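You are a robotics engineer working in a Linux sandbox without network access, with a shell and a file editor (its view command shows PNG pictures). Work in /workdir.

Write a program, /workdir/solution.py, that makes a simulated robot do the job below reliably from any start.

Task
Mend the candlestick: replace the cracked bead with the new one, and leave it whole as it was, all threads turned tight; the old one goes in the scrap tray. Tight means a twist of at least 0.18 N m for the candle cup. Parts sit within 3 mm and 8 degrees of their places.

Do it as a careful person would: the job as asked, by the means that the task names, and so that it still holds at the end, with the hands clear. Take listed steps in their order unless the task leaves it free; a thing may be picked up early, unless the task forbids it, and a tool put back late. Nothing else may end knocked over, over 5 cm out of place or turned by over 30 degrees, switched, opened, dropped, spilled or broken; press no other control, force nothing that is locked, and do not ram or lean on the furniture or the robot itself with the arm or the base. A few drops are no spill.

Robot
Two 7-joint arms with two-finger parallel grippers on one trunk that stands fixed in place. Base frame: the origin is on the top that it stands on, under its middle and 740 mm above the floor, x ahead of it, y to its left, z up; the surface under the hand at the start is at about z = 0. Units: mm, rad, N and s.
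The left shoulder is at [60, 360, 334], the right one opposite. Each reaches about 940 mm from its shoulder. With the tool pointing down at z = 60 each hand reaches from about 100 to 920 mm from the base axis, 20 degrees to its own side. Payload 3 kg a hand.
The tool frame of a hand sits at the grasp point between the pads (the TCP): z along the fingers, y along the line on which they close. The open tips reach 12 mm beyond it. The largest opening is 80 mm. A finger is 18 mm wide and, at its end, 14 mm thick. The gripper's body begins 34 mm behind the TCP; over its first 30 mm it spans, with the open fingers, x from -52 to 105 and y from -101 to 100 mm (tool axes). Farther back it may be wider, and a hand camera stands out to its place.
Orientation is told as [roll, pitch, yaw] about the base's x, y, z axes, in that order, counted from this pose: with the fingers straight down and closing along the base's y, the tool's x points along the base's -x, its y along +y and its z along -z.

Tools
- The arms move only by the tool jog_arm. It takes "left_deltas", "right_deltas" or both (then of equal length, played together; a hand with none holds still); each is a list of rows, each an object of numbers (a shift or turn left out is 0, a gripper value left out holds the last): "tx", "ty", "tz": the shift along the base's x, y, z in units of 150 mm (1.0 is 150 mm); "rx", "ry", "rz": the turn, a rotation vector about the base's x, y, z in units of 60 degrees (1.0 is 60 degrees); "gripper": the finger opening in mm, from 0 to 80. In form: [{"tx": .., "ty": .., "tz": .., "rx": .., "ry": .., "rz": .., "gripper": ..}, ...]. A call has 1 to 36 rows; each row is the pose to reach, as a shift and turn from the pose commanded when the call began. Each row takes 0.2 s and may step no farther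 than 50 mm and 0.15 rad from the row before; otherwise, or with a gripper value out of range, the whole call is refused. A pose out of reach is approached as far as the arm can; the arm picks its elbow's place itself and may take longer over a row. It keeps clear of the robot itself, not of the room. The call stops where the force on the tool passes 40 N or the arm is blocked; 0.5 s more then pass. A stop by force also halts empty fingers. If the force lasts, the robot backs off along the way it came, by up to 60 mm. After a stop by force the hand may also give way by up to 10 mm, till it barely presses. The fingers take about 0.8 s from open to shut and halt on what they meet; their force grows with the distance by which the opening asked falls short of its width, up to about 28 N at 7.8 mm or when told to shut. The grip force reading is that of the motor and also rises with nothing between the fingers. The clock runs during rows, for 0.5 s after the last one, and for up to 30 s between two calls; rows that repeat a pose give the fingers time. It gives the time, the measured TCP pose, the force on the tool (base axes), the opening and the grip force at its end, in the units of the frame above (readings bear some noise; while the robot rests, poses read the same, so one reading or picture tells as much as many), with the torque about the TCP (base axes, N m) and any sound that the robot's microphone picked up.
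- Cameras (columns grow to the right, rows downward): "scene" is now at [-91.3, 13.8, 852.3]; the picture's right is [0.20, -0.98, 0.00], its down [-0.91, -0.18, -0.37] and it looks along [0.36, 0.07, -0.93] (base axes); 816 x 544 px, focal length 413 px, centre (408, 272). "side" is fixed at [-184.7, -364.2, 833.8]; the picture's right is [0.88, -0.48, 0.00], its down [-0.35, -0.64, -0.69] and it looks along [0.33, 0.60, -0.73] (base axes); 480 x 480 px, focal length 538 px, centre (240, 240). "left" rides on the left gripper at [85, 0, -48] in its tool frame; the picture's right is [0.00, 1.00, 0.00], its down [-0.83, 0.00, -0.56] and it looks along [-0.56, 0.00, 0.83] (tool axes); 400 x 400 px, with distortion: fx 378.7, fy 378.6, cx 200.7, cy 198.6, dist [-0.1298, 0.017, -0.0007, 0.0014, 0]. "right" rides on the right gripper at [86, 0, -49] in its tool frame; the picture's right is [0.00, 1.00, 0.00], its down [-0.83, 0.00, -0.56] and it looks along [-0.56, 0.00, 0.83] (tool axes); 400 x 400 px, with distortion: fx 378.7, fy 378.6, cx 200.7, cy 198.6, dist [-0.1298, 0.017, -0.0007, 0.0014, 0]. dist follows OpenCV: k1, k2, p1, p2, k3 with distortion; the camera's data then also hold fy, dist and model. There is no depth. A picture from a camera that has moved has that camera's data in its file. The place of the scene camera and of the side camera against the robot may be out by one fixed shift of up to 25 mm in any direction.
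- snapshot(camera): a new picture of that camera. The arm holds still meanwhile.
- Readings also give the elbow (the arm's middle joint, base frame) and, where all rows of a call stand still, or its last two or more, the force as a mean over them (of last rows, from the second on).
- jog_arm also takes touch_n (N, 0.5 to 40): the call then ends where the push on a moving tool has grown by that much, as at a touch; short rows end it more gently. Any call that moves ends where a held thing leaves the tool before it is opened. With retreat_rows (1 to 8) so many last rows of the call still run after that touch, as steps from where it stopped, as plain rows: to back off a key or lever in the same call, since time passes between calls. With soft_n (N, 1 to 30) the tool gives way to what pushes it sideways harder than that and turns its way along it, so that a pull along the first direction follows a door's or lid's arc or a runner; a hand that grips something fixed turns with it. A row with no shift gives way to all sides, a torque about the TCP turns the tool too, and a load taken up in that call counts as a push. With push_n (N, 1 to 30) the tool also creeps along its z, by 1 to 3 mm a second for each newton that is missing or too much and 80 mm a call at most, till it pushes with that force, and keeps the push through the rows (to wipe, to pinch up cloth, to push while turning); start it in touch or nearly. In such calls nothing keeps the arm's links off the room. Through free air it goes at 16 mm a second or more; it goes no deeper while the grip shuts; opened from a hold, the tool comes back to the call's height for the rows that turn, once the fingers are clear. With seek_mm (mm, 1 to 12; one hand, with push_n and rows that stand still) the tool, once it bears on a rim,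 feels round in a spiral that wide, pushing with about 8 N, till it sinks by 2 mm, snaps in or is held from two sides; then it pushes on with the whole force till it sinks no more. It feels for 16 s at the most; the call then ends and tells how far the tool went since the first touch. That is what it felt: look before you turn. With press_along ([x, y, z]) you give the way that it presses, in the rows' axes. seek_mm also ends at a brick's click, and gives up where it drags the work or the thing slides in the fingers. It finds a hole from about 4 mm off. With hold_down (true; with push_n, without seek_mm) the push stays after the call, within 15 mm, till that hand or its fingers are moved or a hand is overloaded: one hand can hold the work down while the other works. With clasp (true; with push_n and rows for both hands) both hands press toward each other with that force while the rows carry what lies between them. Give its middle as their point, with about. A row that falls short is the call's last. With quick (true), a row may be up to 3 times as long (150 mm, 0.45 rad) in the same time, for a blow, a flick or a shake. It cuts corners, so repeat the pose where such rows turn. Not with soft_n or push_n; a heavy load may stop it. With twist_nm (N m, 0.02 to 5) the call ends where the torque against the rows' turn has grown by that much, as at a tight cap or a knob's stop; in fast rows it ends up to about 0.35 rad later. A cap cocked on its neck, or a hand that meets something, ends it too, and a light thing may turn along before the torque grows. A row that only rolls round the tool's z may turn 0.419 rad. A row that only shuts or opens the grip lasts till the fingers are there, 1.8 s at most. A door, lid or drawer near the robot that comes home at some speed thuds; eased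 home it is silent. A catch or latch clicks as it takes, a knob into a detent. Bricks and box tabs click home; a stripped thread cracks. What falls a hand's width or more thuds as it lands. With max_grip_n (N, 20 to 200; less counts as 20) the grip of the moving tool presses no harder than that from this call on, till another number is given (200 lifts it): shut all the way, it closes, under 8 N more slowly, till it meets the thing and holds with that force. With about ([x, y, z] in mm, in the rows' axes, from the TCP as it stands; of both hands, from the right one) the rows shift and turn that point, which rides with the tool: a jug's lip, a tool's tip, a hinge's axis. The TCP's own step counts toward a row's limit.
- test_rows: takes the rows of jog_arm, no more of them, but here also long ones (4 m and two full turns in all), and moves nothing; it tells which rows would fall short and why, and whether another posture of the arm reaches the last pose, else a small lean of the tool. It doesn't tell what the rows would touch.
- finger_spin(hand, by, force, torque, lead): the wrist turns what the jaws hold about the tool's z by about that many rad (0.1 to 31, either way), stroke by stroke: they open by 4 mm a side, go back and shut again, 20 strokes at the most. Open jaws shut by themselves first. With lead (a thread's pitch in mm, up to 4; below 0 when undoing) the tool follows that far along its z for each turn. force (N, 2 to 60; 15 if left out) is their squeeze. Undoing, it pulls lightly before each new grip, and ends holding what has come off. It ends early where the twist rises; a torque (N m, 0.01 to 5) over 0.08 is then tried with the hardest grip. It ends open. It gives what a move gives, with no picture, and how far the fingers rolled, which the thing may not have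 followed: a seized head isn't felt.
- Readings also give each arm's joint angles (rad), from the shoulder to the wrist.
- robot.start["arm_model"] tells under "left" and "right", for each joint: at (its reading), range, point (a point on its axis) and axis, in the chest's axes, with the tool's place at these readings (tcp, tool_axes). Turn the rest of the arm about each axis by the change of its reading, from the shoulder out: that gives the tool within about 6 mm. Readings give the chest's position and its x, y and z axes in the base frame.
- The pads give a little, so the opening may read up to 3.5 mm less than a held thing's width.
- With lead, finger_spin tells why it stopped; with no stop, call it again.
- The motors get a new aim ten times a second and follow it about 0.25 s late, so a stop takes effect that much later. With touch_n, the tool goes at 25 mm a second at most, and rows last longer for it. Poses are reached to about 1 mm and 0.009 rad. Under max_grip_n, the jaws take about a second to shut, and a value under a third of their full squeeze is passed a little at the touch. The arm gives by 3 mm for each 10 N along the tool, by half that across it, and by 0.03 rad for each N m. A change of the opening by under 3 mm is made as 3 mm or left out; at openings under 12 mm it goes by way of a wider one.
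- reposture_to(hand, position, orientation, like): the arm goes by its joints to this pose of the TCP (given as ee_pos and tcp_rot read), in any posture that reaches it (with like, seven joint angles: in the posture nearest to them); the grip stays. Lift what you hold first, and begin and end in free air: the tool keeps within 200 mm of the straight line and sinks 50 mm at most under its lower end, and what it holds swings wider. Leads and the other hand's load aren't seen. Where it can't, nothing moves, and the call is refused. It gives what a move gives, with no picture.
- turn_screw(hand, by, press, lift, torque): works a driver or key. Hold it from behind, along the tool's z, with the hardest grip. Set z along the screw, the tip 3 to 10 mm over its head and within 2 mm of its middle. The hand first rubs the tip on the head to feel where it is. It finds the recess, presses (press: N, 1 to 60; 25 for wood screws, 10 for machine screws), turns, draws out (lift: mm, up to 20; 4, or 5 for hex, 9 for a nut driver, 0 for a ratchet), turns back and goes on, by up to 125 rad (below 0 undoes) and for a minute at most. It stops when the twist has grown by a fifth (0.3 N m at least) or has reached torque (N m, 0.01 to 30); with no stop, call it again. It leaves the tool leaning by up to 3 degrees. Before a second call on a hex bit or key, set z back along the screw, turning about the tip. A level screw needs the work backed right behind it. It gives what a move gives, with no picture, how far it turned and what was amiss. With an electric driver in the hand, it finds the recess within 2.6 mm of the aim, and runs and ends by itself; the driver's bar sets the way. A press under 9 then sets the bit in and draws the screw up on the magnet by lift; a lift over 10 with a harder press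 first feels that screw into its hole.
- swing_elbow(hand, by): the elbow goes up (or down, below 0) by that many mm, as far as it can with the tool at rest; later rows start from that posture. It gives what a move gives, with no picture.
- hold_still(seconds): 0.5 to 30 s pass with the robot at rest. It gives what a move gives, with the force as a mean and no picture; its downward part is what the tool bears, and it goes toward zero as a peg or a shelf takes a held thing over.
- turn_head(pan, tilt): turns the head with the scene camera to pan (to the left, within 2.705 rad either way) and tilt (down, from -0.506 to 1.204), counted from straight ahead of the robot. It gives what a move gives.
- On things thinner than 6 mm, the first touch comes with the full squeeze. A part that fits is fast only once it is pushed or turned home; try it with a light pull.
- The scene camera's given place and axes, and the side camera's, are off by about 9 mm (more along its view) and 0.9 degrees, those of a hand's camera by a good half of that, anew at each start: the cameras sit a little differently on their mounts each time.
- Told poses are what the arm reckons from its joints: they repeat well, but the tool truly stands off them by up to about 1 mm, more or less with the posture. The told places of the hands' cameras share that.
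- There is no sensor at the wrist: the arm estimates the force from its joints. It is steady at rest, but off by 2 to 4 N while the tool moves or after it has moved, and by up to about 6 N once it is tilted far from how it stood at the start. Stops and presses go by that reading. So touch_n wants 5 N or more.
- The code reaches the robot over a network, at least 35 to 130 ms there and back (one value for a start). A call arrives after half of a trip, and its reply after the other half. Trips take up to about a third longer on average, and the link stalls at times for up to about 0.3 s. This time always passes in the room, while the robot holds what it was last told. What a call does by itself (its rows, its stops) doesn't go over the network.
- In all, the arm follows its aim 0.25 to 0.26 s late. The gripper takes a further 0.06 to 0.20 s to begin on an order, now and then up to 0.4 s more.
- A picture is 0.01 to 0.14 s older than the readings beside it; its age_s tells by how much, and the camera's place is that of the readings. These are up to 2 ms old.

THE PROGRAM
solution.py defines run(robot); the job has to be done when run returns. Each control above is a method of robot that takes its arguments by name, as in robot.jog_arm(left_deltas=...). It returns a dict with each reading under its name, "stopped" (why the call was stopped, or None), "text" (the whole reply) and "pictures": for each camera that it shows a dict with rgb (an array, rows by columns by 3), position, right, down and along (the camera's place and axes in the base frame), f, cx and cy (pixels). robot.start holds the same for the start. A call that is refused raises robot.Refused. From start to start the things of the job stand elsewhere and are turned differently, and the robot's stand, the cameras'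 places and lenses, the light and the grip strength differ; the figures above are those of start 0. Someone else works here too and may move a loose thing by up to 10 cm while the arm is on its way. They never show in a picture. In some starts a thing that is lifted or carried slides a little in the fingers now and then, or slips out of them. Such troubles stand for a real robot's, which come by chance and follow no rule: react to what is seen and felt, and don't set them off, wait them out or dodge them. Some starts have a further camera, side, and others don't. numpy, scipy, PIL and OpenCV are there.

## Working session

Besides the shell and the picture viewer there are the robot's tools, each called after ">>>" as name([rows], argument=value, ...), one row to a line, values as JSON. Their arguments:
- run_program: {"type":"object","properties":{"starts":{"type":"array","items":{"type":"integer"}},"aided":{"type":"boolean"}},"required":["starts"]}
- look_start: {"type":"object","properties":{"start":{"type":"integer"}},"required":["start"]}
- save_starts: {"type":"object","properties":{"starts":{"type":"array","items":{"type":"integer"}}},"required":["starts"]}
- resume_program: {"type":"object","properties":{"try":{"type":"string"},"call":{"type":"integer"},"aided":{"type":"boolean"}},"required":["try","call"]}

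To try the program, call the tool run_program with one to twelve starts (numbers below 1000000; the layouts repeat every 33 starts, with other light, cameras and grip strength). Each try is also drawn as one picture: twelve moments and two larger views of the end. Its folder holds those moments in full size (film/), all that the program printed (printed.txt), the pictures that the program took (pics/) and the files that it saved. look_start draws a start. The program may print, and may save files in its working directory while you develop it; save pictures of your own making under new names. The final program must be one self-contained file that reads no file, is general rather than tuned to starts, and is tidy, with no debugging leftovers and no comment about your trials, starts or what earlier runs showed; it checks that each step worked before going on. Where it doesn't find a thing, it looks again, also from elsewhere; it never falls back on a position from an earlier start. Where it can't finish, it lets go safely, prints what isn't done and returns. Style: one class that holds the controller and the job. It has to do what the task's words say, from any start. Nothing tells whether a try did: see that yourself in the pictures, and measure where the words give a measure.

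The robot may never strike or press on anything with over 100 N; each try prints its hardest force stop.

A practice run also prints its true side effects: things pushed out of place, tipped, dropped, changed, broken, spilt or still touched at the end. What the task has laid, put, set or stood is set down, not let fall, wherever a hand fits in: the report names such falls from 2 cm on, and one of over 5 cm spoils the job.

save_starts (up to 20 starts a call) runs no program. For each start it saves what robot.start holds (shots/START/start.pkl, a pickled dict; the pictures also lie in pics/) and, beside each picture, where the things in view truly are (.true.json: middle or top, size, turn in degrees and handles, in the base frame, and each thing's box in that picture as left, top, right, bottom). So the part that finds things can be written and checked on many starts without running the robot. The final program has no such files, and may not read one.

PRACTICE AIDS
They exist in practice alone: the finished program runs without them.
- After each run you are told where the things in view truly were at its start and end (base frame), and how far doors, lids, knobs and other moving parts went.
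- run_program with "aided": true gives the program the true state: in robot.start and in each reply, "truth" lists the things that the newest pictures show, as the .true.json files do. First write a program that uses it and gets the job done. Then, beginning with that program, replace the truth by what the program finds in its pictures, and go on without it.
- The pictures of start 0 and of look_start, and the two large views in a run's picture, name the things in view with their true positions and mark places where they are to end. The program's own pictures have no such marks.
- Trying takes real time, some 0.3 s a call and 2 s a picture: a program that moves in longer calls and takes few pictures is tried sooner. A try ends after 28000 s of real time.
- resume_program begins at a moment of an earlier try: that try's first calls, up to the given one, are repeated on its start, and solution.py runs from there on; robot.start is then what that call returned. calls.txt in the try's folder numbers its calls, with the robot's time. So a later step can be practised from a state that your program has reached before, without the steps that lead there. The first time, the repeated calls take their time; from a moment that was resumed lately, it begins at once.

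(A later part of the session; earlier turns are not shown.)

>>> run_program(starts=[232,233,234,235,236,237,238,239,240,241,242,243])

```text
start 232: the program ran to its end; ended at 582 s after 364 calls; force stops 0; side effects: none; picture: runs/072_start232/film.png
truly, at the start (base frame, mm): candlestick foot middle [189.0, 42.0, 81.0], turned -105.0 degrees; large bead middle [189.0, 42.0, 51.0], turned -105.0 degrees; bead middle [247.0, -98.0, 18.0], turned 39.0 degrees; flat bead middle [189.0, 42.0, 117.0], turned -105.0 degrees; small bead middle [189.0, 42.0, 140.0], turned -105.0 degrees; candle cup middle [189.0, 42.0, 173.0], turned -105.0 degrees; cracked bead middle [189.0, 42.0, 90.0], turned -105.0 degrees; scrap tray top [43.0, -156.0, 4.0], turned -82.0 degrees; candlestick leaflet middle [428.0, 24.0, 133.0], turned -79.0 degrees
truly, at the end (base frame, mm): candlestick foot middle [190.0, 49.0, 81.0], turned -103.0 degrees; large bead middle [190.0, 49.0, 51.0], turned -103.0 degrees; bead middle [189.0, 49.0, 90.0], turned -178.0 degrees; flat bead middle [190.0, 48.0, 117.0], turned -131.0 degrees; small bead middle [190.0, 48.0, 140.0], turned -74.0 degrees; candle cup middle [190.0, 49.0, 173.0], turned -137.0 degrees; cracked bead middle [41.0, -156.0, 22.0], turned -174.0 degrees; scrap tray top [43.0, -156.0, 4.0], turned -82.0 degrees
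The candlestick is mended.

start 233: the program ran to its end; ended at 540 s after 339 calls; force stops 0; side effects: none; picture: runs/072_start233/film.png
truly, at the start (base frame, mm): candlestick foot middle [53.0, -144.0, 81.0], turned -59.0 degrees; large bead middle [53.0, -144.0, 51.0], turned -59.0 degrees; bead middle [268.0, -89.0, 18.0], turned -3.0 degrees; flat bead middle [53.0, -144.0, 117.0], turned -59.0 degrees; small bead middle [53.0, -144.0, 140.0], turned -59.0 degrees; candle cup middle [53.0, -144.0, 173.0], turned -59.0 degrees; cracked bead middle [53.0, -144.0, 90.0], turned -59.0 degrees; scrap tray top [230.0, -318.0, 4.0], turned -62.0 degrees; candlestick leaflet middle [427.0, -97.0, 133.0], turned -92.0 degrees; scrap tray middle [230.0, -318.0, 12.0], turned -62.0 degrees
truly, at the end (base frame, mm): candlestick foot middle [54.0, -147.0, 81.0], turned -61.0 degrees; large bead middle [54.0, -147.0, 51.0], turned -61.0 degrees; bead middle [54.0, -147.0, 90.0], turned -174.0 degrees; flat bead middle [54.0, -147.0, 117.0], turned -46.0 degrees; small bead middle [54.0, -147.0, 140.0], turned -62.0 degrees; candle cup middle [54.0, -147.0, 173.0], turned -67.0 degrees; cracked bead middle [235.0, -312.0, 22.0], turned -26.0 degrees; scrap tray top [230.0, -318.0, 4.0], turned -62.0 degrees; scrap tray middle [230.0, -318.0, 12.0], turned -62.0 degrees
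The candlestick is mended.

start 234: the program ran to its end; ended at 531 s after 321 calls; force stops 0; side effects: none; picture: runs/072_start234/film.png
truly, at the start (base frame, mm): candlestick foot middle [264.0, -37.0, 81.0], turned -124.0 degrees; large bead middle [264.0, -37.0, 51.0], turned -124.0 degrees; bead middle [222.0, -159.0, 18.0], turned 121.0 degrees; flat bead middle [264.0, -37.0, 117.0], turned -124.0 degrees; small bead middle [264.0, -37.0, 140.0], turned -124.0 degrees; candle cup middle [264.0, -37.0, 173.0], turned -124.0 degrees; cracked bead middle [264.0, -37.0, 90.0], turned -124.0 degrees; scrap tray top [61.0, -137.0, 4.0], turned -71.0 degrees; candlestick leaflet middle [482.0, 93.0, 133.0], turned -81.0 degrees
truly, at the end (base frame, mm): candlestick foot middle [267.0, -41.0, 81.0], turned -134.0 degrees; large bead middle [267.0, -41.0, 51.0], turned -134.0 degrees; bead middle [268.0, -41.0, 90.0], turned 51.0 degrees; flat bead middle [268.0, -41.0, 117.0], turned -179.0 degrees; small bead middle [268.0, -41.0, 140.0], turned -76.0 degrees; candle cup middle [267.0, -41.0, 173.0], turned 31.0 degrees; cracked bead middle [61.0, -137.0, 22.0], turned -4.0 degrees; scrap tray top [62.0, -138.0, 4.0], turned -71.0 degrees
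The candlestick is mended.

start 235: the program ran to its end; ended at 589 s after 363 calls; force stops 0; side effects: none; picture: runs/072_start235/film.png
truly, at the start (base frame, mm): candlestick foot middle [184.0, 111.0, 81.0], turned -17.0 degrees; large bead middle [184.0, 111.0, 51.0], turned -17.0 degrees; bead middle [155.0, -8.0, 18.0], turned 24.0 degrees; flat bead middle [184.0, 111.0, 117.0], turned -17.0 degrees; small bead middle [184.0, 111.0, 140.0], turned -17.0 degrees; candle cup middle [184.0, 111.0, 173.0], turned -17.0 degrees; cracked bead middle [184.0, 111.0, 90.0], turned -17.0 degrees; scrap tray top [154.0, -183.0, 4.0], turned 67.0 degrees; candlestick leaflet middle [403.0, 108.0, 133.0], turned -102.0 degrees
truly, at the end (base frame, mm): candlestick foot middle [184.0, 118.0, 81.0], turned -27.0 degrees; large bead middle [184.0, 118.0, 51.0], turned -27.0 degrees; bead middle [184.0, 118.0, 90.0], turned 133.0 degrees; flat bead middle [184.0, 118.0, 117.0], turned -12.0 degrees; small bead middle [184.0, 117.0, 140.0], turned -27.0 degrees; candle cup middle [184.0, 118.0, 173.0], turned 83.0 degrees; cracked bead middle [152.0, -183.0, 22.0], turned -77.0 degrees; scrap tray top [154.0, -183.0, 4.0], turned 67.0 degrees
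The candlestick is mended.

start 236: the program ran to its end; ended at 579 s after 363 calls; force stops 0; side effects: none; picture: runs/072_start236/film.png
truly, at the start (base frame, mm): candlestick foot middle [277.0, -24.0, 81.0], turned -83.0 degrees; large bead middle [277.0, -24.0, 51.0], turned -83.0 degrees; bead middle [185.0, 107.0, 18.0], turned -81.0 degrees; flat bead middle [277.0, -24.0, 117.0], turned -83.0 degrees; small bead middle [277.0, -24.0, 140.0], turned -83.0 degrees; candle cup middle [277.0, -24.0, 173.0], turned -83.0 degrees; cracked bead middle [277.0, -24.0, 90.0], turned -83.0 degrees; scrap tray top [102.0, -164.0, 4.0], turned 177.0 degrees; candlestick leaflet middle [497.0, 57.0, 133.0], turned -88.0 degrees
truly, at the end (base frame, mm): candlestick foot middle [279.0, -26.0, 81.0], turned -82.0 degrees; large bead middle [279.0, -26.0, 51.0], turned -82.0 degrees; bead middle [279.0, -26.0, 90.0], turned -179.0 degrees; flat bead middle [279.0, -26.0, 117.0], turned -113.0 degrees; small bead middle [279.0, -26.0, 140.0], turned -97.0 degrees; candle cup middle [279.0, -26.0, 173.0], turned -67.0 degrees; cracked bead middle [103.0, -164.0, 22.0], turned 172.0 degrees; scrap tray top [102.0, -164.0, 4.0], turned 177.0 degrees
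Trouble: the candle cup didn't go down the rod.
Trouble: the candle cup didn't go down the rod.
The candlestick is mended.

start 237: the program ran to its end; ended at 577 s after 357 calls; force stops 0; side effects: none; picture: runs/072_start237/film.png
truly, at the start (base frame, mm): candlestick foot middle [177.0, 141.0, 81.0], turned -165.0 degrees; large bead middle [177.0, 141.0, 51.0], turned -165.0 degrees; bead middle [18.0, 92.0, 18.0], turned 170.0 degrees; flat bead middle [177.0, 141.0, 117.0], turned -165.0 degrees; small bead middle [177.0, 141.0, 140.0], turned -165.0 degrees; candle cup middle [177.0, 141.0, 173.0], turned -165.0 degrees; cracked bead middle [177.0, 141.0, 90.0], turned -165.0 degrees; scrap tray top [139.0, -86.0, 4.0], turned -5.0 degrees; candlestick leaflet middle [404.0, 216.0, 133.0], turned -99.0 degrees
truly, at the end (base frame, mm): candlestick foot middle [178.0, 146.0, 81.0], turned -170.0 degrees; large bead middle [178.0, 146.0, 51.0], turned -170.0 degrees; bead middle [177.0, 146.0, 90.0], turned -167.0 degrees; flat bead middle [177.0, 146.0, 117.0], turned -168.0 degrees; small bead middle [177.0, 146.0, 140.0], turned -169.0 degrees; candle cup middle [178.0, 146.0, 173.0], turned 122.0 degrees; cracked bead middle [138.0, -85.0, 22.0], turned 62.0 degrees; scrap tray top [139.0, -86.0, 4.0], turned -5.0 degrees; candlestick leaflet middle [404.0, 216.0, 133.0], turned -99.0 degrees
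The candlestick is mended.

start 238: the program ran to its end; ended at 612 s after 366 calls; force stops 0; side effects: none; picture: runs/072_start238/film.png
truly, at the start (base frame, mm): candlestick foot middle [215.0, 126.0, 81.0], turned -154.0 degrees; large bead middle [215.0, 126.0, 51.0], turned -154.0 degrees; bead middle [90.0, -3.0, 18.0], turned 27.0 degrees; flat bead middle [215.0, 126.0, 117.0], turned -154.0 degrees; small bead middle [215.0, 126.0, 140.0], turned -154.0 degrees; candle cup middle [215.0, 126.0, 173.0], turned -154.0 degrees; cracked bead middle [215.0, 126.0, 90.0], turned -154.0 degrees; scrap tray top [40.0, -154.0, 4.0], turned -58.0 degrees; candlestick leaflet middle [440.0, 206.0, 133.0], turned -87.0 degrees
truly, at the end (base frame, mm): candlestick foot middle [216.0, 130.0, 81.0], turned -161.0 degrees; large bead middle [216.0, 130.0, 51.0], turned -161.0 degrees; bead middle [216.0, 129.0, 90.0], turned 78.0 degrees; flat bead middle [216.0, 130.0, 117.0], turned 79.0 degrees; small bead middle [216.0, 130.0, 140.0], turned -131.0 degrees; candle cup middle [216.0, 130.0, 173.0], turned -42.0 degrees; cracked bead middle [39.0, -154.0, 22.0], turned -93.0 degrees; scrap tray top [40.0, -154.0, 4.0], turned -58.0 degrees; candlestick leaflet middle [440.0, 206.0, 133.0], turned -87.0 degrees
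Trouble: the new bead isn't where it was.
The candlestick is mended.

start 239: the program ran to its end; ended at 1026 s after 711 calls; force stops 0; side effects: none; picture: runs/072_start239/film.png
truly, at the start (base frame, mm): candlestick foot middle [164.0, 241.0, 81.0], turned -118.0 degrees; large bead middle [164.0, 241.0, 51.0], turned -118.0 degrees; bead middle [91.0, 43.0, 18.0], turned 16.0 degrees; flat bead middle [164.0, 241.0, 117.0], turned -118.0 degrees; small bead middle [164.0, 241.0, 140.0], turned -118.0 degrees; candle cup middle [164.0, 241.0, 173.0], turned -118.0 degrees; cracked bead middle [164.0, 241.0, 90.0], turned -118.0 degrees; scrap tray top [179.0, -139.0, 4.0], turned 116.0 degrees; candlestick leaflet middle [475.0, 83.0, 133.0], turned -78.0 degrees
truly, at the end (base frame, mm): candlestick foot middle [161.0, 247.0, 81.0], turned -122.0 degrees; large bead middle [161.0, 247.0, 51.0], turned -122.0 degrees; bead middle [161.0, 248.0, 90.0], turned 25.0 degrees; flat bead middle [161.0, 248.0, 117.0], turned -121.0 degrees; small bead middle [161.0, 248.0, 140.0], turned -132.0 degrees; candle cup middle [161.0, 247.0, 173.0], turned 75.0 degrees; cracked bead middle [178.0, -139.0, 22.0], turned -56.0 degrees; scrap tray top [179.0, -139.0, 4.0], turned 116.0 degrees
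Trouble: the right arm has no clear way there.
Trouble: the left arm has too few views of the candlestick.
Trouble: the right arm has no clear way there.
Trouble: the left arm has too few views of the candlestick.
The candlestick is mended.

start 240: the program ran to its end; ended at 548 s after 344 calls; force stops 0; side effects: none; picture: runs/072_start240/film.png
truly, at the start (base frame, mm): candlestick foot middle [100.0, 134.0, 81.0], turned -60.0 degrees; large bead middle [100.0, 134.0, 51.0], turned -60.0 degrees; bead middle [124.0, 26.0, 18.0], turned -3.0 degrees; flat bead middle [100.0, 134.0, 117.0], turned -60.0 degrees; small bead middle [100.0, 134.0, 140.0], turned -60.0 degrees; candle cup middle [100.0, 134.0, 173.0], turned -60.0 degrees; cracked bead middle [100.0, 134.0, 90.0], turned -60.0 degrees; scrap tray top [58.0, -150.0, 4.0], turned -111.0 degrees; candlestick leaflet middle [437.0, 128.0, 133.0], turned -102.0 degrees
truly, at the end (base frame, mm): candlestick foot middle [98.0, 136.0, 81.0], turned -65.0 degrees; large bead middle [98.0, 136.0, 51.0], turned -65.0 degrees; bead middle [97.0, 136.0, 90.0], turned 32.0 degrees; flat bead middle [97.0, 136.0, 117.0], turned -52.0 degrees; small bead middle [97.0, 136.0, 140.0], turned -66.0 degrees; candle cup middle [98.0, 136.0, 173.0], turned 83.0 degrees; cracked bead middle [57.0, -151.0, 22.0], turned -58.0 degrees; scrap tray top [58.0, -150.0, 4.0], turned -111.0 degrees
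The candlestick is mended.

start 241: the program ran to its end; ended at 648 s after 412 calls; force stops 0; side effects: none; picture: runs/072_start241/film.png
truly, at the start (base frame, mm): candlestick foot middle [156.0, 127.0, 81.0], turned -58.0 degrees; large bead middle [156.0, 127.0, 51.0], turned -58.0 degrees; bead middle [108.0, -20.0, 18.0], turned 134.0 degrees; flat bead middle [156.0, 127.0, 117.0], turned -58.0 degrees; small bead middle [156.0, 127.0, 140.0], turned -58.0 degrees; candle cup middle [156.0, 127.0, 173.0], turned -58.0 degrees; cracked bead middle [156.0, 127.0, 90.0], turned -58.0 degrees; scrap tray top [144.0, -161.0, 4.0], turned -58.0 degrees; candlestick leaflet middle [374.0, 209.0, 133.0], turned -94.0 degrees
truly, at the end (base frame, mm): candlestick foot middle [154.0, 129.0, 81.0], turned -64.0 degrees; large bead middle [154.0, 129.0, 51.0], turned -64.0 degrees; bead middle [154.0, 130.0, 90.0], turned -69.0 degrees; flat bead middle [154.0, 130.0, 117.0], turned -40.0 degrees; small bead middle [154.0, 130.0, 140.0], turned -60.0 degrees; candle cup middle [154.0, 129.0, 173.0], turned -89.0 degrees; cracked bead middle [142.0, -161.0, 22.0], turned -102.0 degrees; scrap tray top [144.0, -161.0, 4.0], turned -58.0 degrees; candlestick leaflet middle [374.0, 209.0, 133.0], turned -94.0 degrees
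Trouble: the flat bead didn't come up cleanly.
Trouble: the flat bead has left the fingers.
The candlestick is mended.

start 242: the program ran to its end; ended at 586 s after 362 calls; force stops 0; side effects: none; picture: runs/072_start242/film.png
truly, at the start (base frame, mm): candlestick foot middle [237.0, -67.0, 81.0], turned -139.0 degrees; large bead middle [237.0, -67.0, 51.0], turned -139.0 degrees; bead middle [45.0, -158.0, 18.0], turned -17.0 degrees; flat bead middle [237.0, -67.0, 117.0], turned -139.0 degrees; small bead middle [237.0, -67.0, 140.0], turned -139.0 degrees; candle cup middle [237.0, -67.0, 173.0], turned -139.0 degrees; cracked bead middle [237.0, -67.0, 90.0], turned -139.0 degrees; scrap tray top [211.0, -224.0, 4.0], turned -9.0 degrees; candlestick leaflet middle [505.0, -84.0, 133.0], turned -89.0 degrees; scrap tray middle [211.0, -224.0, 12.0], turned -9.0 degrees
truly, at the end (base frame, mm): candlestick foot middle [243.0, -72.0, 81.0], turned -157.0 degrees; large bead middle [243.0, -72.0, 51.0], turned -157.0 degrees; bead middle [243.0, -72.0, 90.0], turned -96.0 degrees; flat bead middle [243.0, -72.0, 117.0], turned 161.0 degrees; small bead middle [243.0, -72.0, 140.0], turned 170.0 degrees; candle cup middle [243.0, -72.0, 173.0], turned -19.0 degrees; cracked bead middle [211.0, -226.0, 22.0], turned 56.0 degrees; scrap tray top [211.0, -224.0, 4.0], turned -9.0 degrees; scrap tray middle [211.0, -224.0, 12.0], turned -9.0 degrees
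The candlestick is mended.

start 243: the program ran to its end; ended at 551 s after 341 calls; force stops 0; side effects: none; picture: runs/072_start243/film.png
truly, at the start (base frame, mm): candlestick foot middle [169.0, 142.0, 81.0], turned -45.0 degrees; large bead middle [169.0, 142.0, 51.0], turned -45.0 degrees; bead middle [153.0, 13.0, 18.0], turned -72.0 degrees; flat bead middle [169.0, 142.0, 117.0], turned -45.0 degrees; small bead middle [169.0, 142.0, 140.0], turned -45.0 degrees; candle cup middle [169.0, 142.0, 173.0], turned -45.0 degrees; cracked bead middle [169.0, 142.0, 90.0], turned -45.0 degrees; scrap tray top [71.0, -157.0, 4.0], turned -74.0 degrees; candlestick leaflet middle [439.0, 68.0, 133.0], turned -84.0 degrees
truly, at the end (base frame, mm): candlestick foot middle [169.0, 144.0, 81.0], turned -56.0 degrees; large bead middle [169.0, 144.0, 51.0], turned -56.0 degrees; bead middle [169.0, 144.0, 90.0], turned -84.0 degrees; flat bead middle [169.0, 144.0, 117.0], turned -70.0 degrees; small bead middle [169.0, 144.0, 140.0], turned 4.0 degrees; candle cup middle [169.0, 144.0, 173.0], turned -132.0 degrees; cracked bead middle [71.0, -158.0, 22.0], turned 16.0 degrees; scrap tray top [71.0, -157.0, 4.0], turned -74.0 degrees
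The candlestick is mended.
```

```bash
cd /workdir; cmp solution.py solution_plain72.py && echo same; wc -l solution.py; ls runs | tail -15; cat runs/072_start239/printed.txt | head -60; grep -c . /tmp/mock.txt
```

```text
same
1543 solution.py
069_start224
070_start221
071_start221
072_start232
072_start233
072_start234
072_start235
072_start236
072_start237
072_start238
072_start239
072_start240
072_start241
072_start242
072_start243
Trouble: the right arm has no clear way there.
Trouble: the left arm has too few views of the candlestick.
Trouble: the right arm has no clear way there.
Trouble: the left arm has too few views of the candlestick.
The candlestick is mended.
33
```

```bash
cd /workdir; sed -n 1,420p solution.py
```

```text
"""Mend the candlestick: swap its cracked bead for the new one and screw the cup tight again.

Lengths are in mm and angles in rad, in the robot's base frame unless said otherwise.
"""
import math
from operator import itemgetter

import cv2
import numpy as np
from scipy.optimize import least_squares
from scipy.spatial.distance import cdist
from scipy.spatial.transform import Rotation

first = itemgetter(0)

HANDS = ("right", "left")
UP = np.array([0.0, 0.0, 1.0])
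DOWN = np.diag([-1.0, 1.0, -1.0])

# The arms: joints turn about z and y in turn, each a link's offset from the one before.
SHOULDER = {"left": np.array([60.0, 360, 334]), "right": np.array([60.0, -360, 334])}
SENSE = {"left": np.array([-1.0, 1, -1, 1, -1, 1, -1]), "right": np.ones(7)}
LINKS = np.array([[0, 0, 0], [0, 0, 0], [0, 0, 0], [82.5, 0, 316], [-82.5, 0, 384], [0, 0, 0], [-88, 0, 207]])
EFFORT = np.array([1.0, 1.5, 1.0, 1.5, 0.6, 0.6, 0.35])
ELBOW_BEND = 0.9

# The posture of an idle arm, and how it changes as the shoulder turns under the resting hand.
REST = np.array([0, -0.37, -0.49, 2.35, 0, 1.78, 0])
SWIVEL = np.array([1, 0.17, -1.13, -0.1, 0, 0.29, 0])

# Balls that cover the right arm (link, x, y, z, radius), of which the left is the mirror image,
# and a hand (x, y, z, radius in the tool frame).
ARM = np.array([
    (0, 0, -82, -20, 58), (0, -10, -30, -45, 60), (1, 0, 80, 15, 60), (1, 0, 30, 50, 60), (1, 0, 0, 130, 58),
    (1, 0, 0, 200, 58), (2, 0, 0, 250, 55), (2, 45, 30, 290, 55), (2, 82, 55, 316, 56),
    (3, 0, -55, 0, 56), (3, -45, -30, 35, 55), (3, -82, 0, 75, 57), (4, 0, 0, -240, 57), (4, 0, 35, -185, 50),
    (4, 0, 75, -135, 38), (4, 0, 85, -90, 38), (4, 0, 88, -50, 40), (4, 0, 82, 0, 50), (4, 0, 30, 0, 50),
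    (5, 0, 0, 0, 48), (5, -45, 0, 0, 48), (5, -88, 0, -32, 50), (5, -88, 0, 20, 46), (6, 0, 0, -137, 46),
    (6, 0, -50, -128, 26), (6, 0, -74, -126, 25), (6, 0, 60, -96, 12), (6, 0, 88, -96, 14)])
PALM = np.array(
    [(0, y, -50, 17) for y in (-86, -58, -29, 0, 29, 58, 86)] + [(0, y, -80, 21) for y in (-81, -41, 0, 41, 81)]
    + [(0, 0, -105, 32), (-40, 0, -58, 16), (-40, 0, -76, 16), (42, 0, -85, 9), (60, 0, -77, 9)]
    + [(x, 0, z, 14) for x in (82, 96) for z in (-52, -69)], float)
FINGER = np.array([(0, 7, 3, 9), (0, 9, -11, 12), (0, 12, -25, 14)], float)

# How far from the TCP a part's middle may lie for the pads to hold it (tool axes).
PADS = np.array([6.5, 5, 9.5])

# Upright prisms (x, y, yaw, half length, half width, rounding, foot, top): the robot's stand, the
# arms' plates and the bounds of the room that the arms keep to.
STAND = [(0, 0, 0, 0, 0, 50, 0, 46), (0, 0, 0, 0, 0, 42, 46, 92), (-21, 0, 0, 90, 20, 6, 91, 106)]
FIXED = np.array(
    STAND + [(19, y, 0, 83, 65, 30, 0, 25) for y in (-360, 360)]
    + [(x, 0, 0, 1000, 2000, 0, 0, top) for x, top in ((1550, 2000), (-1290, 2000), (-1110, 290))]
    + [(0, y, 0, 2000, 1000, 0, 0, 220) for y in (-1520, 1520)])

# Balls that cover the mast, the head and the arms' pedestals, and how far a hand has to keep from the robot.
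TRUNK = np.array(
    [(-8 - 152 * t, 0, 110 + 740 * t, 20) for t in np.linspace(0, 1, 24)] + [(-140, 0, 860, 110)]
    + [ball for side in (-1, 1) for ball in [(23, 348 * side, 47, 86), (63, 351 * side, 102, 86)]
       + [(60, 358 * side, z, 60) for z in (165, 200, 235, 270)]])
BERTH = 12

# What the arms keep above until the table has been seen.
UNSEEN = (380, 0, 0, 230, 520, 0, 0, 270)

# The hand's camera and its line of sight, in the tool frame.
LENS, SIGHT = np.array([86.0, 0, -49]), np.array([-0.56, 0, 0.83])

# The parts: radius, height, height of the middle on the whole candlestick, width between the
# fingers, where the middle lies in the tool frame when held, the lean of the tool that keeps the
# palm clear of the rod, and by how much that lean may be missed.
PARTS = {
    "large": dict(radius=23, height=42, seat=51),
    "cracked": dict(radius=20, height=36, seat=90, width=40, hold=(2, 0, 1.5), lean=0.7, askew=0.2),
    "new": dict(radius=20, height=36, seat=90, width=40, hold=(3.5, 0, 2), lean=0.7, askew=0.2),
    "flat": dict(radius=22, height=19, seat=117.5, width=44, hold=(-1, 0, 2.4), lean=0.7, askew=0.2),
    "small": dict(radius=17, height=26, seat=140, width=34, hold=(0, 0, 1.2), lean=0.7, askew=0.2),
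    "cup": dict(radius=18, height=40, seat=173, width=30, hold=(0, 0, 1), lean=0.0, askew=0.06),
}

# The tilts in which a fallen part may lie, and how far off them.
CUP_TILTS, BEAD_TILTS = ((1.465, np.pi), 1e-4), ((0.5, 0.95, 1.5), 0.3)

NAMES = {"stick": "the candlestick", "tray": "the scrap tray", "cup": "the candle cup",
         **{name: f"the {name} bead" for name in ("cracked", "new", "flat", "small")}}
FOUND = ("large", "cracked", "flat", "small", "cup")
MENDED = ("large", "new", "flat", "small", "cup")

# The height of the rod's tip, the turns and the depth of the cup's thread, and the twist asked (N m).
ROD_TOP = 162
THREAD = 3
TIGHT = 0.18

# The tray (half length, half width, height, floor) and the standing leaflet (half length, half depth, height).
TRAY = (60, 50, 24, 4)
LEAFLET = (210, 96, 265)

# The middle of the table's near part, and the middle and radius of the search for the leaflet.
MIDDLE = np.array([170.0, 0, 0])
LEAFLET_SITE = (np.array([450.0, 50, 0]), 300)

# The turns, leans and sideways tips of the tool to choose from, and the leans in which it can work at the table.
YAWS = np.arange(24) * np.pi / 12
LEANS = np.array([-0.55, -0.4, -0.2, 0, 0.35, 0.55, 0.7, 0.85, 0.95, 1.05])
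TIPS = (-0.22, -0.11, 0.0, 0.11, 0.22)
TABLE_LEANS = (-0.45, 0.9)

# How far before a part the tool stops to look, and how high a travelling hand keeps.
BACK_OFF, CRUISE = 60, 45
MOST_STEPS, MOST_TROUBLES = 200, 30

# Shapes as convex pieces turned on a lathe (radius and height about the middle), and the rings
# on their ends (radius, height, shade inside, least cosine of the view from which they show).
SHAPES = {name: [[(PARTS[name]["radius"] * math.cos(a), PARTS[name]["height"] / 2 * math.sin(a) / math.sin(arc))
                  for a in np.linspace(-arc, arc, 21)]]
          for name, arc in dict(large=1.15, cracked=1.12, new=1.12, flat=1.0, small=0.96).items()}
SHAPES["cup"] = [[(9.5, -20), (9.5, -14)], [(9.5, -14), (15, -8), (15, 16)], [(15, 16), (18, 20)]]
SHAPES["foot"] = [[(51, 0), (52, 2), (52, 11), (47, 16)]]
RINGS = {name: [(radius, end * (part["height"] / 2 - depth), None, 0.4) for end in (1, -1)
                for radius, depth in ((3.55, 0.7), (4.35, 0))] for name, part in PARTS.items()}
RINGS["cup"] = [(11.5, 20, "dark", 0.25)]
RINGS["rod"] = [(2.2, ROD_TOP, "bright", 0.97)]

# Colours as stretches in the plane of log(red / green) and log(blue / green), and their spread.
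TABLE_COLOUR = np.array([0.265, -0.225])
COLOURS = {
    "large": ((-0.45, 0.0), (-1.8, 0.1), 0.17),
    "cracked": ((0.55, 0.25), (1.5, 0.6), 0.13),
    "new": ((0.55, 0.25), (1.5, 0.6), 0.13),
    "flat": ((0.04, -0.16), (0.09, -0.36), 0.055),
    "small": ((0.3, 0.4), (0.55, 1.2), 0.15),
    "cup": ((0.35, -0.75), (0.55, -1.6), 0.22),
    "tray": ((0.7, 0.0), (1.7, -0.2), 0.1),
    "paper": ((0.0, -0.03), (0.04, -0.11), 0.05),
    "table": ((0.21, -0.15), (0.31, -0.26), 0.05),
}


class Mender:
    """Holds the controller (kinematics, planning, moves, vision) and the job."""

    def __init__(self, robot):
        self.robot = robot
        self.now = robot.start
        self.limits = np.array(robot.start["arm_model"]["right"]["range"])
        self.limits[3, 0] = ELBOW_BEND
        self.rng = np.random.default_rng(0)
        self.hand = HANDS[0]
        self.commanded = self.pose()
        self.cast = {}
        self.mount = {camera: np.zeros(6) for camera in (*HANDS, "scene")}
        self.overview = None
        self.surveyed = None
        self.calibrated = set()
        self.stick = None
        self.tray = None
        self.leaflet = None
        self.stack = list(FOUND)
        self.loose = {}
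        self.held = None
        self.width = 0.0
        self.gauged = 0.0
        self.lost = []
        self.blanks = []
        self.shunned = []
        self.awkward = {hand: np.zeros((0, 7)) for hand in HANDS}
        self.entered = []
        self.misses = 0
        self.troubles = 0
        self.swap = False
        self.wound = THREAD * 2 * np.pi + 0.7
        self.seat = None
        self.twists = []
        self.scrapped = False
        self.tight = False

    # ------------------------------------------------------------------ kinematics

    @staticmethod
    def spin(axis, angle):
        """Rotation matrices about the x, y or z axis (0, 1, 2) for any array of angles."""
        angle = np.asarray(angle, float)
        turn = np.zeros(angle.shape + (3, 3))
        i, j = (axis + 1) % 3, (axis + 2) % 3
        turn[..., axis, axis] = 1
        turn[..., i, i] = turn[..., j, j] = np.cos(angle)
        turn[..., j, i] = np.sin(angle)
        turn[..., i, j] = -np.sin(angle)
        return turn

    def aim(self, yaw, lean):
        """The tool's axes with the fingers down, leant so that the camera rises, then turned."""
        return self.spin(2, yaw) @ self.spin(1, lean) @ DOWN

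    def chain(self, joints, hand=None):
        """Places and axes of an arm's seven links; the last is the tool."""
        hand = hand or self.hand
        joints = np.asarray(joints, float) * SENSE[hand]
        turn = np.broadcast_to(np.eye(3), joints.shape[:-1] + (3, 3))
        place, places, turns = SHOULDER[hand], [], []
        for k in range(7):
            place = place + turn @ LINKS[k]
            turn = turn @ self.spin(1 if k % 2 else 2, joints[..., k])
            places.append(place)
            turns.append(turn)
        return np.stack(places, -2), np.stack(turns, -3)

    def slack(self, joints):
        """How far the postures are from the nearest joint limit."""
        return np.minimum(joints - self.limits[:, 0], self.limits[:, 1] - joints).min(-1)

    def postures(self, place, turn):
        """Postures that reach a pose, one for each of many angles of the last joint."""
        q7 = np.linspace(*self.limits[6], 72) * SENSE[self.hand][6]
        wrist = turn @ self.spin(2, -q7)
        span = place - wrist @ LINKS[6] - SHOULDER[self.hand]
        upper, fore = np.linalg.norm(LINKS[3:5], axis=1)
        straight = math.atan2(LINKS[3, 0], LINKS[3, 2]) - math.atan2(LINKS[4, 0], LINKS[4, 2])
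        found = []
        with np.errstate(invalid="ignore", divide="ignore"):
            q4 = straight + np.arccos(((span ** 2).sum(1) - upper ** 2 - fore ** 2) / (2 * upper * fore))
            in_fore = self.spin(1, -q4) @ LINKS[3] + LINKS[4]
            in_wrist = np.einsum("nij,ni->nj", wrist, span)
            roll = np.arcsin(-in_wrist[:, 1] / in_fore[:, 0])
            for q5 in (roll, np.pi - roll):
                q6 = np.arctan2(in_fore[:, 0] * np.cos(q5), in_fore[:, 2]) - np.arctan2(in_wrist[:, 0], in_wrist[:, 2])
                arm = wrist @ self.spin(1, -q6) @ self.spin(2, -q5) @ self.spin(1, -q4)
                for s in (1, -1):
                    q1 = np.arctan2(s * arm[:, 1, 2], s * arm[:, 0, 2])
                    q3 = np.arctan2(s * arm[:, 2, 1], -s * arm[:, 2, 0])
                    found.append(np.stack([q1, s * np.arccos(arm[:, 2, 2]), q3, q4, q5, q6, q7], 1))
        middle = self.limits.mean(1)
        found = (np.concatenate(found) * SENSE[self.hand] - middle + np.pi) % (2 * np.pi) - np.pi + middle
        return found[self.slack(found) > 0]

    def follow(self, joints, place, turn):
        """The postures in which short straight moves to these poses end."""
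        for _ in range(2):
            places, turns = self.chain(joints)
            axes = np.stack([turns[..., k, :, 1 if k % 2 else 2] for k in range(7)], -2) * SENSE[self.hand][:, None]
            rates = np.concatenate([np.cross(axes, places[..., 6:, :] - places) / 300, axes], -1)
            twist = np.cross(turns[..., 6, :, :], turn, axis=-2).sum(-1) / 2
            error = np.concatenate([(place - places[..., 6, :]) / 300, twist], -1)
            square = np.swapaxes(rates, -1, -2) @ rates + 1e-5 * np.eye(6)
            joints = joints + (rates @ np.linalg.solve(square, error[..., None]))[..., 0]
        return joints

    # ------------------------------------------------------------------ room around the arms

    def obstacles(self, spare=None):
        """Prisms and balls that this arm must keep off; spare names a part that it may touch."""
        prisms = [*FIXED, UNSEEN] if self.overview is None else list(FIXED)
        if self.stick is not None:
            prisms += [(*self.stick[:2], 0, 0, 0, 52, 0, 22), (*self.stick[:2], 0, 0, 0, 30, 0, 30)]
            if spare not in self.stack:
                prisms.append((*self.stick[:2], 0, 0, 0, 3, 0, ROD_TOP))
                for name in self.stack:
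                    part = PARTS[name]
                    prisms.append((*self.stick[:2], 0, 0, 0, part["radius"], 0, part["seat"] + part["height"] / 2))
        for name, (centre, _) in self.loose.items():
            if name != spare:
                prisms.append((*centre[:2], 0, 0, 0, PARTS[name]["radius"] + 2, 0, centre[2] + 20))
        if self.tray is not None:
            (x, y, yaw), (length, width, height, _) = self.tray, TRAY
            for u, v, a, b in ((length - 2, 0, 2, width), (2 - length, 0, 2, width),
                               (0, width - 2, length, 2), (0, 2 - width, length, 2)):
                prisms.append((*([x, y] + self.spin(2, yaw)[:2, :2] @ [u, v]), yaw, a, b, 0, 0, height))
        if self.leaflet is not None:
            (length, depth, height), place = LEAFLET, self.leaflet_behind(spare)
            for t in np.arange(8) / 8:
                prisms.append((*place, length, depth * (1 - t), 10, 0, height * (t + 1 / 8) + 8))
        other = HANDS[1 - HANDS.index(self.hand)]
        places, turns = self.chain(self.joints(other), other)
        balls = np.r_[self.arm_balls(places, turns, other), self.hand_balls(places[6], turns[6], 80)]
        return np.array(prisms, np.float32), np.r_[TRUNK, balls]

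    def leaflet_behind(self, name):
        """The leaflet's place, set back by as much of its margin as a part that lies against it shows to be free."""
        middle, yaw = np.array(self.leaflet[:2]), self.leaflet[2]
        if name in self.loose:
            axes = self.spin(2, yaw)[:2, :2]
            along, across = (self.loose[name][0][:2] - middle) @ axes
            if abs(along) < LEAFLET[0] + 10:
                middle -= axes[:, 1] * np.sign(across) * np.clip(LEAFLET[1] + 35 - abs(across), 0, 35)
        return (*middle, yaw)

    def arm_balls(self, places, turns, hand=None):
        """Balls that cover an arm whose links stand so."""
        link, offsets = ARM[:, 0], ARM[:, 1:4] * [1, SENSE[hand or self.hand][0], 1]
        centres = places[..., link, :] + np.einsum("...nij,nj->...ni", turns[..., link, :, :], offsets)
        return np.concatenate([centres, np.broadcast_to(ARM[:, 4:], centres.shape[:-1] + (1,))], -1)

    @staticmethod
    def hand_balls(place, turn, opening, load=0):
        """Balls that cover the palm, then the fingers, then a held thing of radius load."""
        finger = FINGER + [0, opening / 2, 0, 0]
        local = np.concatenate([PALM, finger, finger * [1, -1, 1, 1], [(0, 0, 0, load)]])
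        centres = place[..., None, :] + local[:, :3] @ np.swapaxes(turn, -1, -2)
        return np.concatenate([centres, np.broadcast_to(local[:, 3:], centres.shape[:-1] + (1,))], -1)

    @staticmethod
    def gaps(balls, obstacles, berth=BERTH):
        """Each ball's distance from the nearest obstacle, the robot's own parts counting as wider by berth."""
        prisms, others = obstacles
        x, y, z = (balls[..., k, None].astype(np.float32) for k in range(3))
        x, y, cos, sin = x - prisms[:, 0], y - prisms[:, 1], np.cos(prisms[:, 2]), np.sin(prisms[:, 2])

        def corner(a, b):
            return np.hypot(np.maximum(a, 0), np.maximum(b, 0)) + np.minimum(np.maximum(a, b), 0)

        side = corner(abs(x * cos + y * sin) - prisms[:, 3], abs(y * cos - x * sin) - prisms[:, 4]) - prisms[:, 5]
        solid = corner(side, np.maximum(prisms[:, 6] - z, z - prisms[:, 7]))
        solid[..., :len(STAND)] -= 0.7 * berth
        round_ = (cdist(balls[..., :3].reshape(-1, 3), others[:, :3]) - others[:, 3]).min(1) - berth
        return np.minimum(solid.min(-1), round_.reshape(balls.shape[:-1])) - balls[..., 3]

    def arm_room(self, joints, obstacles):
        """The least distance of the arm's links from the obstacles, the table and each other."""
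        places, turns = self.chain(joints)
        arm = self.arm_balls(places, turns)
        palm = self.hand_balls(places[..., 6, :], turns[..., 6, :, :], 80)[..., :len(PALM), :]
        moving = arm[..., 5:, :]
        room = np.minimum(self.gaps(moving, obstacles, 2), moving[..., 2] - moving[..., 3]).min(-1)
        for near, far, give in ((arm[..., :7, :], arm[..., 14:, :], -2), (arm[..., :7, :], palm, -4),
                                (arm[..., 12:18, :], palm[..., [0, 6, 7, 11, 18, 20], :], 15)):
            between = near[..., :, None, :] - far[..., None, :, :]
            apart = np.linalg.norm(between[..., :3], axis=-1) - near[..., :, None, 3] - far[..., None, :, 3]
            room = np.minimum(room, apart.min((-1, -2)) + give)
        return room

    def rooms(self, joints, obstacles):
        """The room of a travelling arm, the hand's height over the cruising level, and each hand ball's room."""
        places, turns = self.chain(joints)
        load = PARTS[self.held[0]]["radius"] + 10 if self.held else 0
        balls = self.hand_balls(places[..., 6, :], turns[..., 6, :, :], self.reading("opening"), load)
        height = (balls[..., 2] - balls[..., 3]).min(-1) - CRUISE
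        whole = np.stack([self.arm_room(joints, obstacles), height], -1)
        return np.concatenate([whole, self.gaps(balls, obstacles)], -1)

    # ------------------------------------------------------------------ planning

    def ways(self, places, turns, spare=None, opening=80, extra=0.0):
        """Rate the ways in which an arm can follow one of several paths of the tool.

        places and turns hold one path to a row, extra a cost for each path. Gives a list of
        (cost, row, first posture), the best first.
        """
        turns = np.broadcast_to(turns, places.shape + (3,))
        obstacles = self.obstacles(spare)
        balls = self.hand_balls(places, turns, opening)[..., :-1, :]
        palm = balls[..., :len(PALM), :]
        palm[..., 3] += 2
        room = np.minimum(self.gaps(balls, obstacles).min((1, 2)), (palm[..., 2] - palm[..., 3]).min((1, 2)))
        found = [(row, q) for row in np.flatnonzero(room > 2) for q in self.postures(places[row, 0], turns[row, 0])]
        if not found:
            return []
        rows, begin = (np.array(column) for column in zip(*found))
        here = self.joints()
        cost = (np.broadcast_to(extra, room.shape) + 6 / room.clip(2, 40))[rows]
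        cost = cost + 0.5 * np.linalg.norm((begin - here) * EFFORT, axis=1) + 0.25 * (begin[:, [1, 2, 4]] ** 2).sum(1)
        cost += 3 * (abs(begin[:, 4]) > 1.8) + 3 * self.akin(begin, self.awkward[self.hand])
        joints, worst = begin, np.zeros(len(rows))
        for k in range(places.shape[1]):
            after = self.follow(joints, places[rows, k], turns[rows, k])
            slack, clear = self.slack(after), self.arm_room(after, obstacles)
            worst = np.maximum(worst, 0.3 / slack.clip(0.01, 0.5) + 40 / clear.clip(1, 70))
            keep = (slack > 0.04) & (clear > 12) & (abs(after - joints)[:, :6].max(1) < 0.35)
            rows, begin, cost, joints, worst = rows[keep], begin[keep], cost[keep], after[keep], worst[keep]
            if not len(rows):
                return []
        return [(cost[i] + worst[i], rows[i], begin[i]) for i in np.argsort(cost + worst)]

    def akin(self, postures, others):
        """For each posture, how many of the others are like it in their joints, plus how many in the tool's pose."""
        def tool(joints):
            places, turns = self.chain(joints)
            return np.c_[places[:, 6] / 40, turns[:, 6].reshape(-1, 9) / 0.3]

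        pairs = (postures / 0.55, others / 0.55), (tool(postures), tool(others))
        return sum(np.exp(-cdist(*pair, "sqeuclidean")).sum(1) for pair in pairs)

    def advance(self, begin, end, clear):
        """The share of each line from a posture in begin to one in end along which clear holds."""
        begin, end = np.broadcast_arrays(begin, end)
        step = 0.03 / (np.linalg.norm((end - begin) * EFFORT, axis=1) + 1e-6)
        done, going = np.zeros(len(begin)), np.arange(len(begin))
        while len(going):
            share = np.minimum(done[going, None] + step[going, None] * np.arange(1, 7), 1)
            passed = clear(begin[going, None] + share[..., None] * (end - begin)[going, None]).cumprod(1)
            done[going] = np.maximum(done[going], (share * passed).max(1))
            going = going[(passed[:, -1] > 0) & (share[:, -1] < 1)]
        return done

    def route(self, goal, barred):
        """Postures that lead to goal in straight lines of the joints, clear of things and of the barred postures.

        Random branches grow from both ends till two of them can be joined, with less room asked as time goes on.
        """
        ends, obstacles = np.array([self.joints(), goal]), self.obstacles()
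        at_ends, trees = self.rooms(ends, obstacles), [[[end]] for end in ends]

        def clear(joints):
            away = np.linalg.norm((joints[..., None, :] - ends) * EFFORT, axis=-1)
            needed = (at_ends - 2 + 40 * away[..., None]).min(-2).clip(None, asked)
            free = (self.rooms(joints, obstacles) > needed).all(-1)
            for posture in barred:
                free &= np.linalg.norm((joints - posture) * EFFORT, axis=-1) >= (away.min(-1) / 2).clip(None, 0.3)
            return free

        old = [0, 0]
        for asked in np.r_[25, np.arange(25, 10, -1), np.full(45, 10)]:
            tips = [np.array([branch[-1] for branch in tree]) for tree in trees]
            apart = cdist(tips[0] * EFFORT, tips[1] * EFFORT)
            apart += self.rng.uniform(size=apart.shape)
            pairs = {(i, apart[i].argmin()) for i in range(old[0], len(tips[0]))}
            pairs |= {(apart[:, j].argmin(), j) for j in range(old[1], len(tips[1]))}
            near, far = np.array(sorted(pairs), int).reshape(-1, 2).T
            joined = self.advance(tips[0][near], tips[1][far], clear) == 1
            paths = [trees[0][i] + trees[1][j][::-1] for i, j in zip(near[joined], far[joined])]
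```

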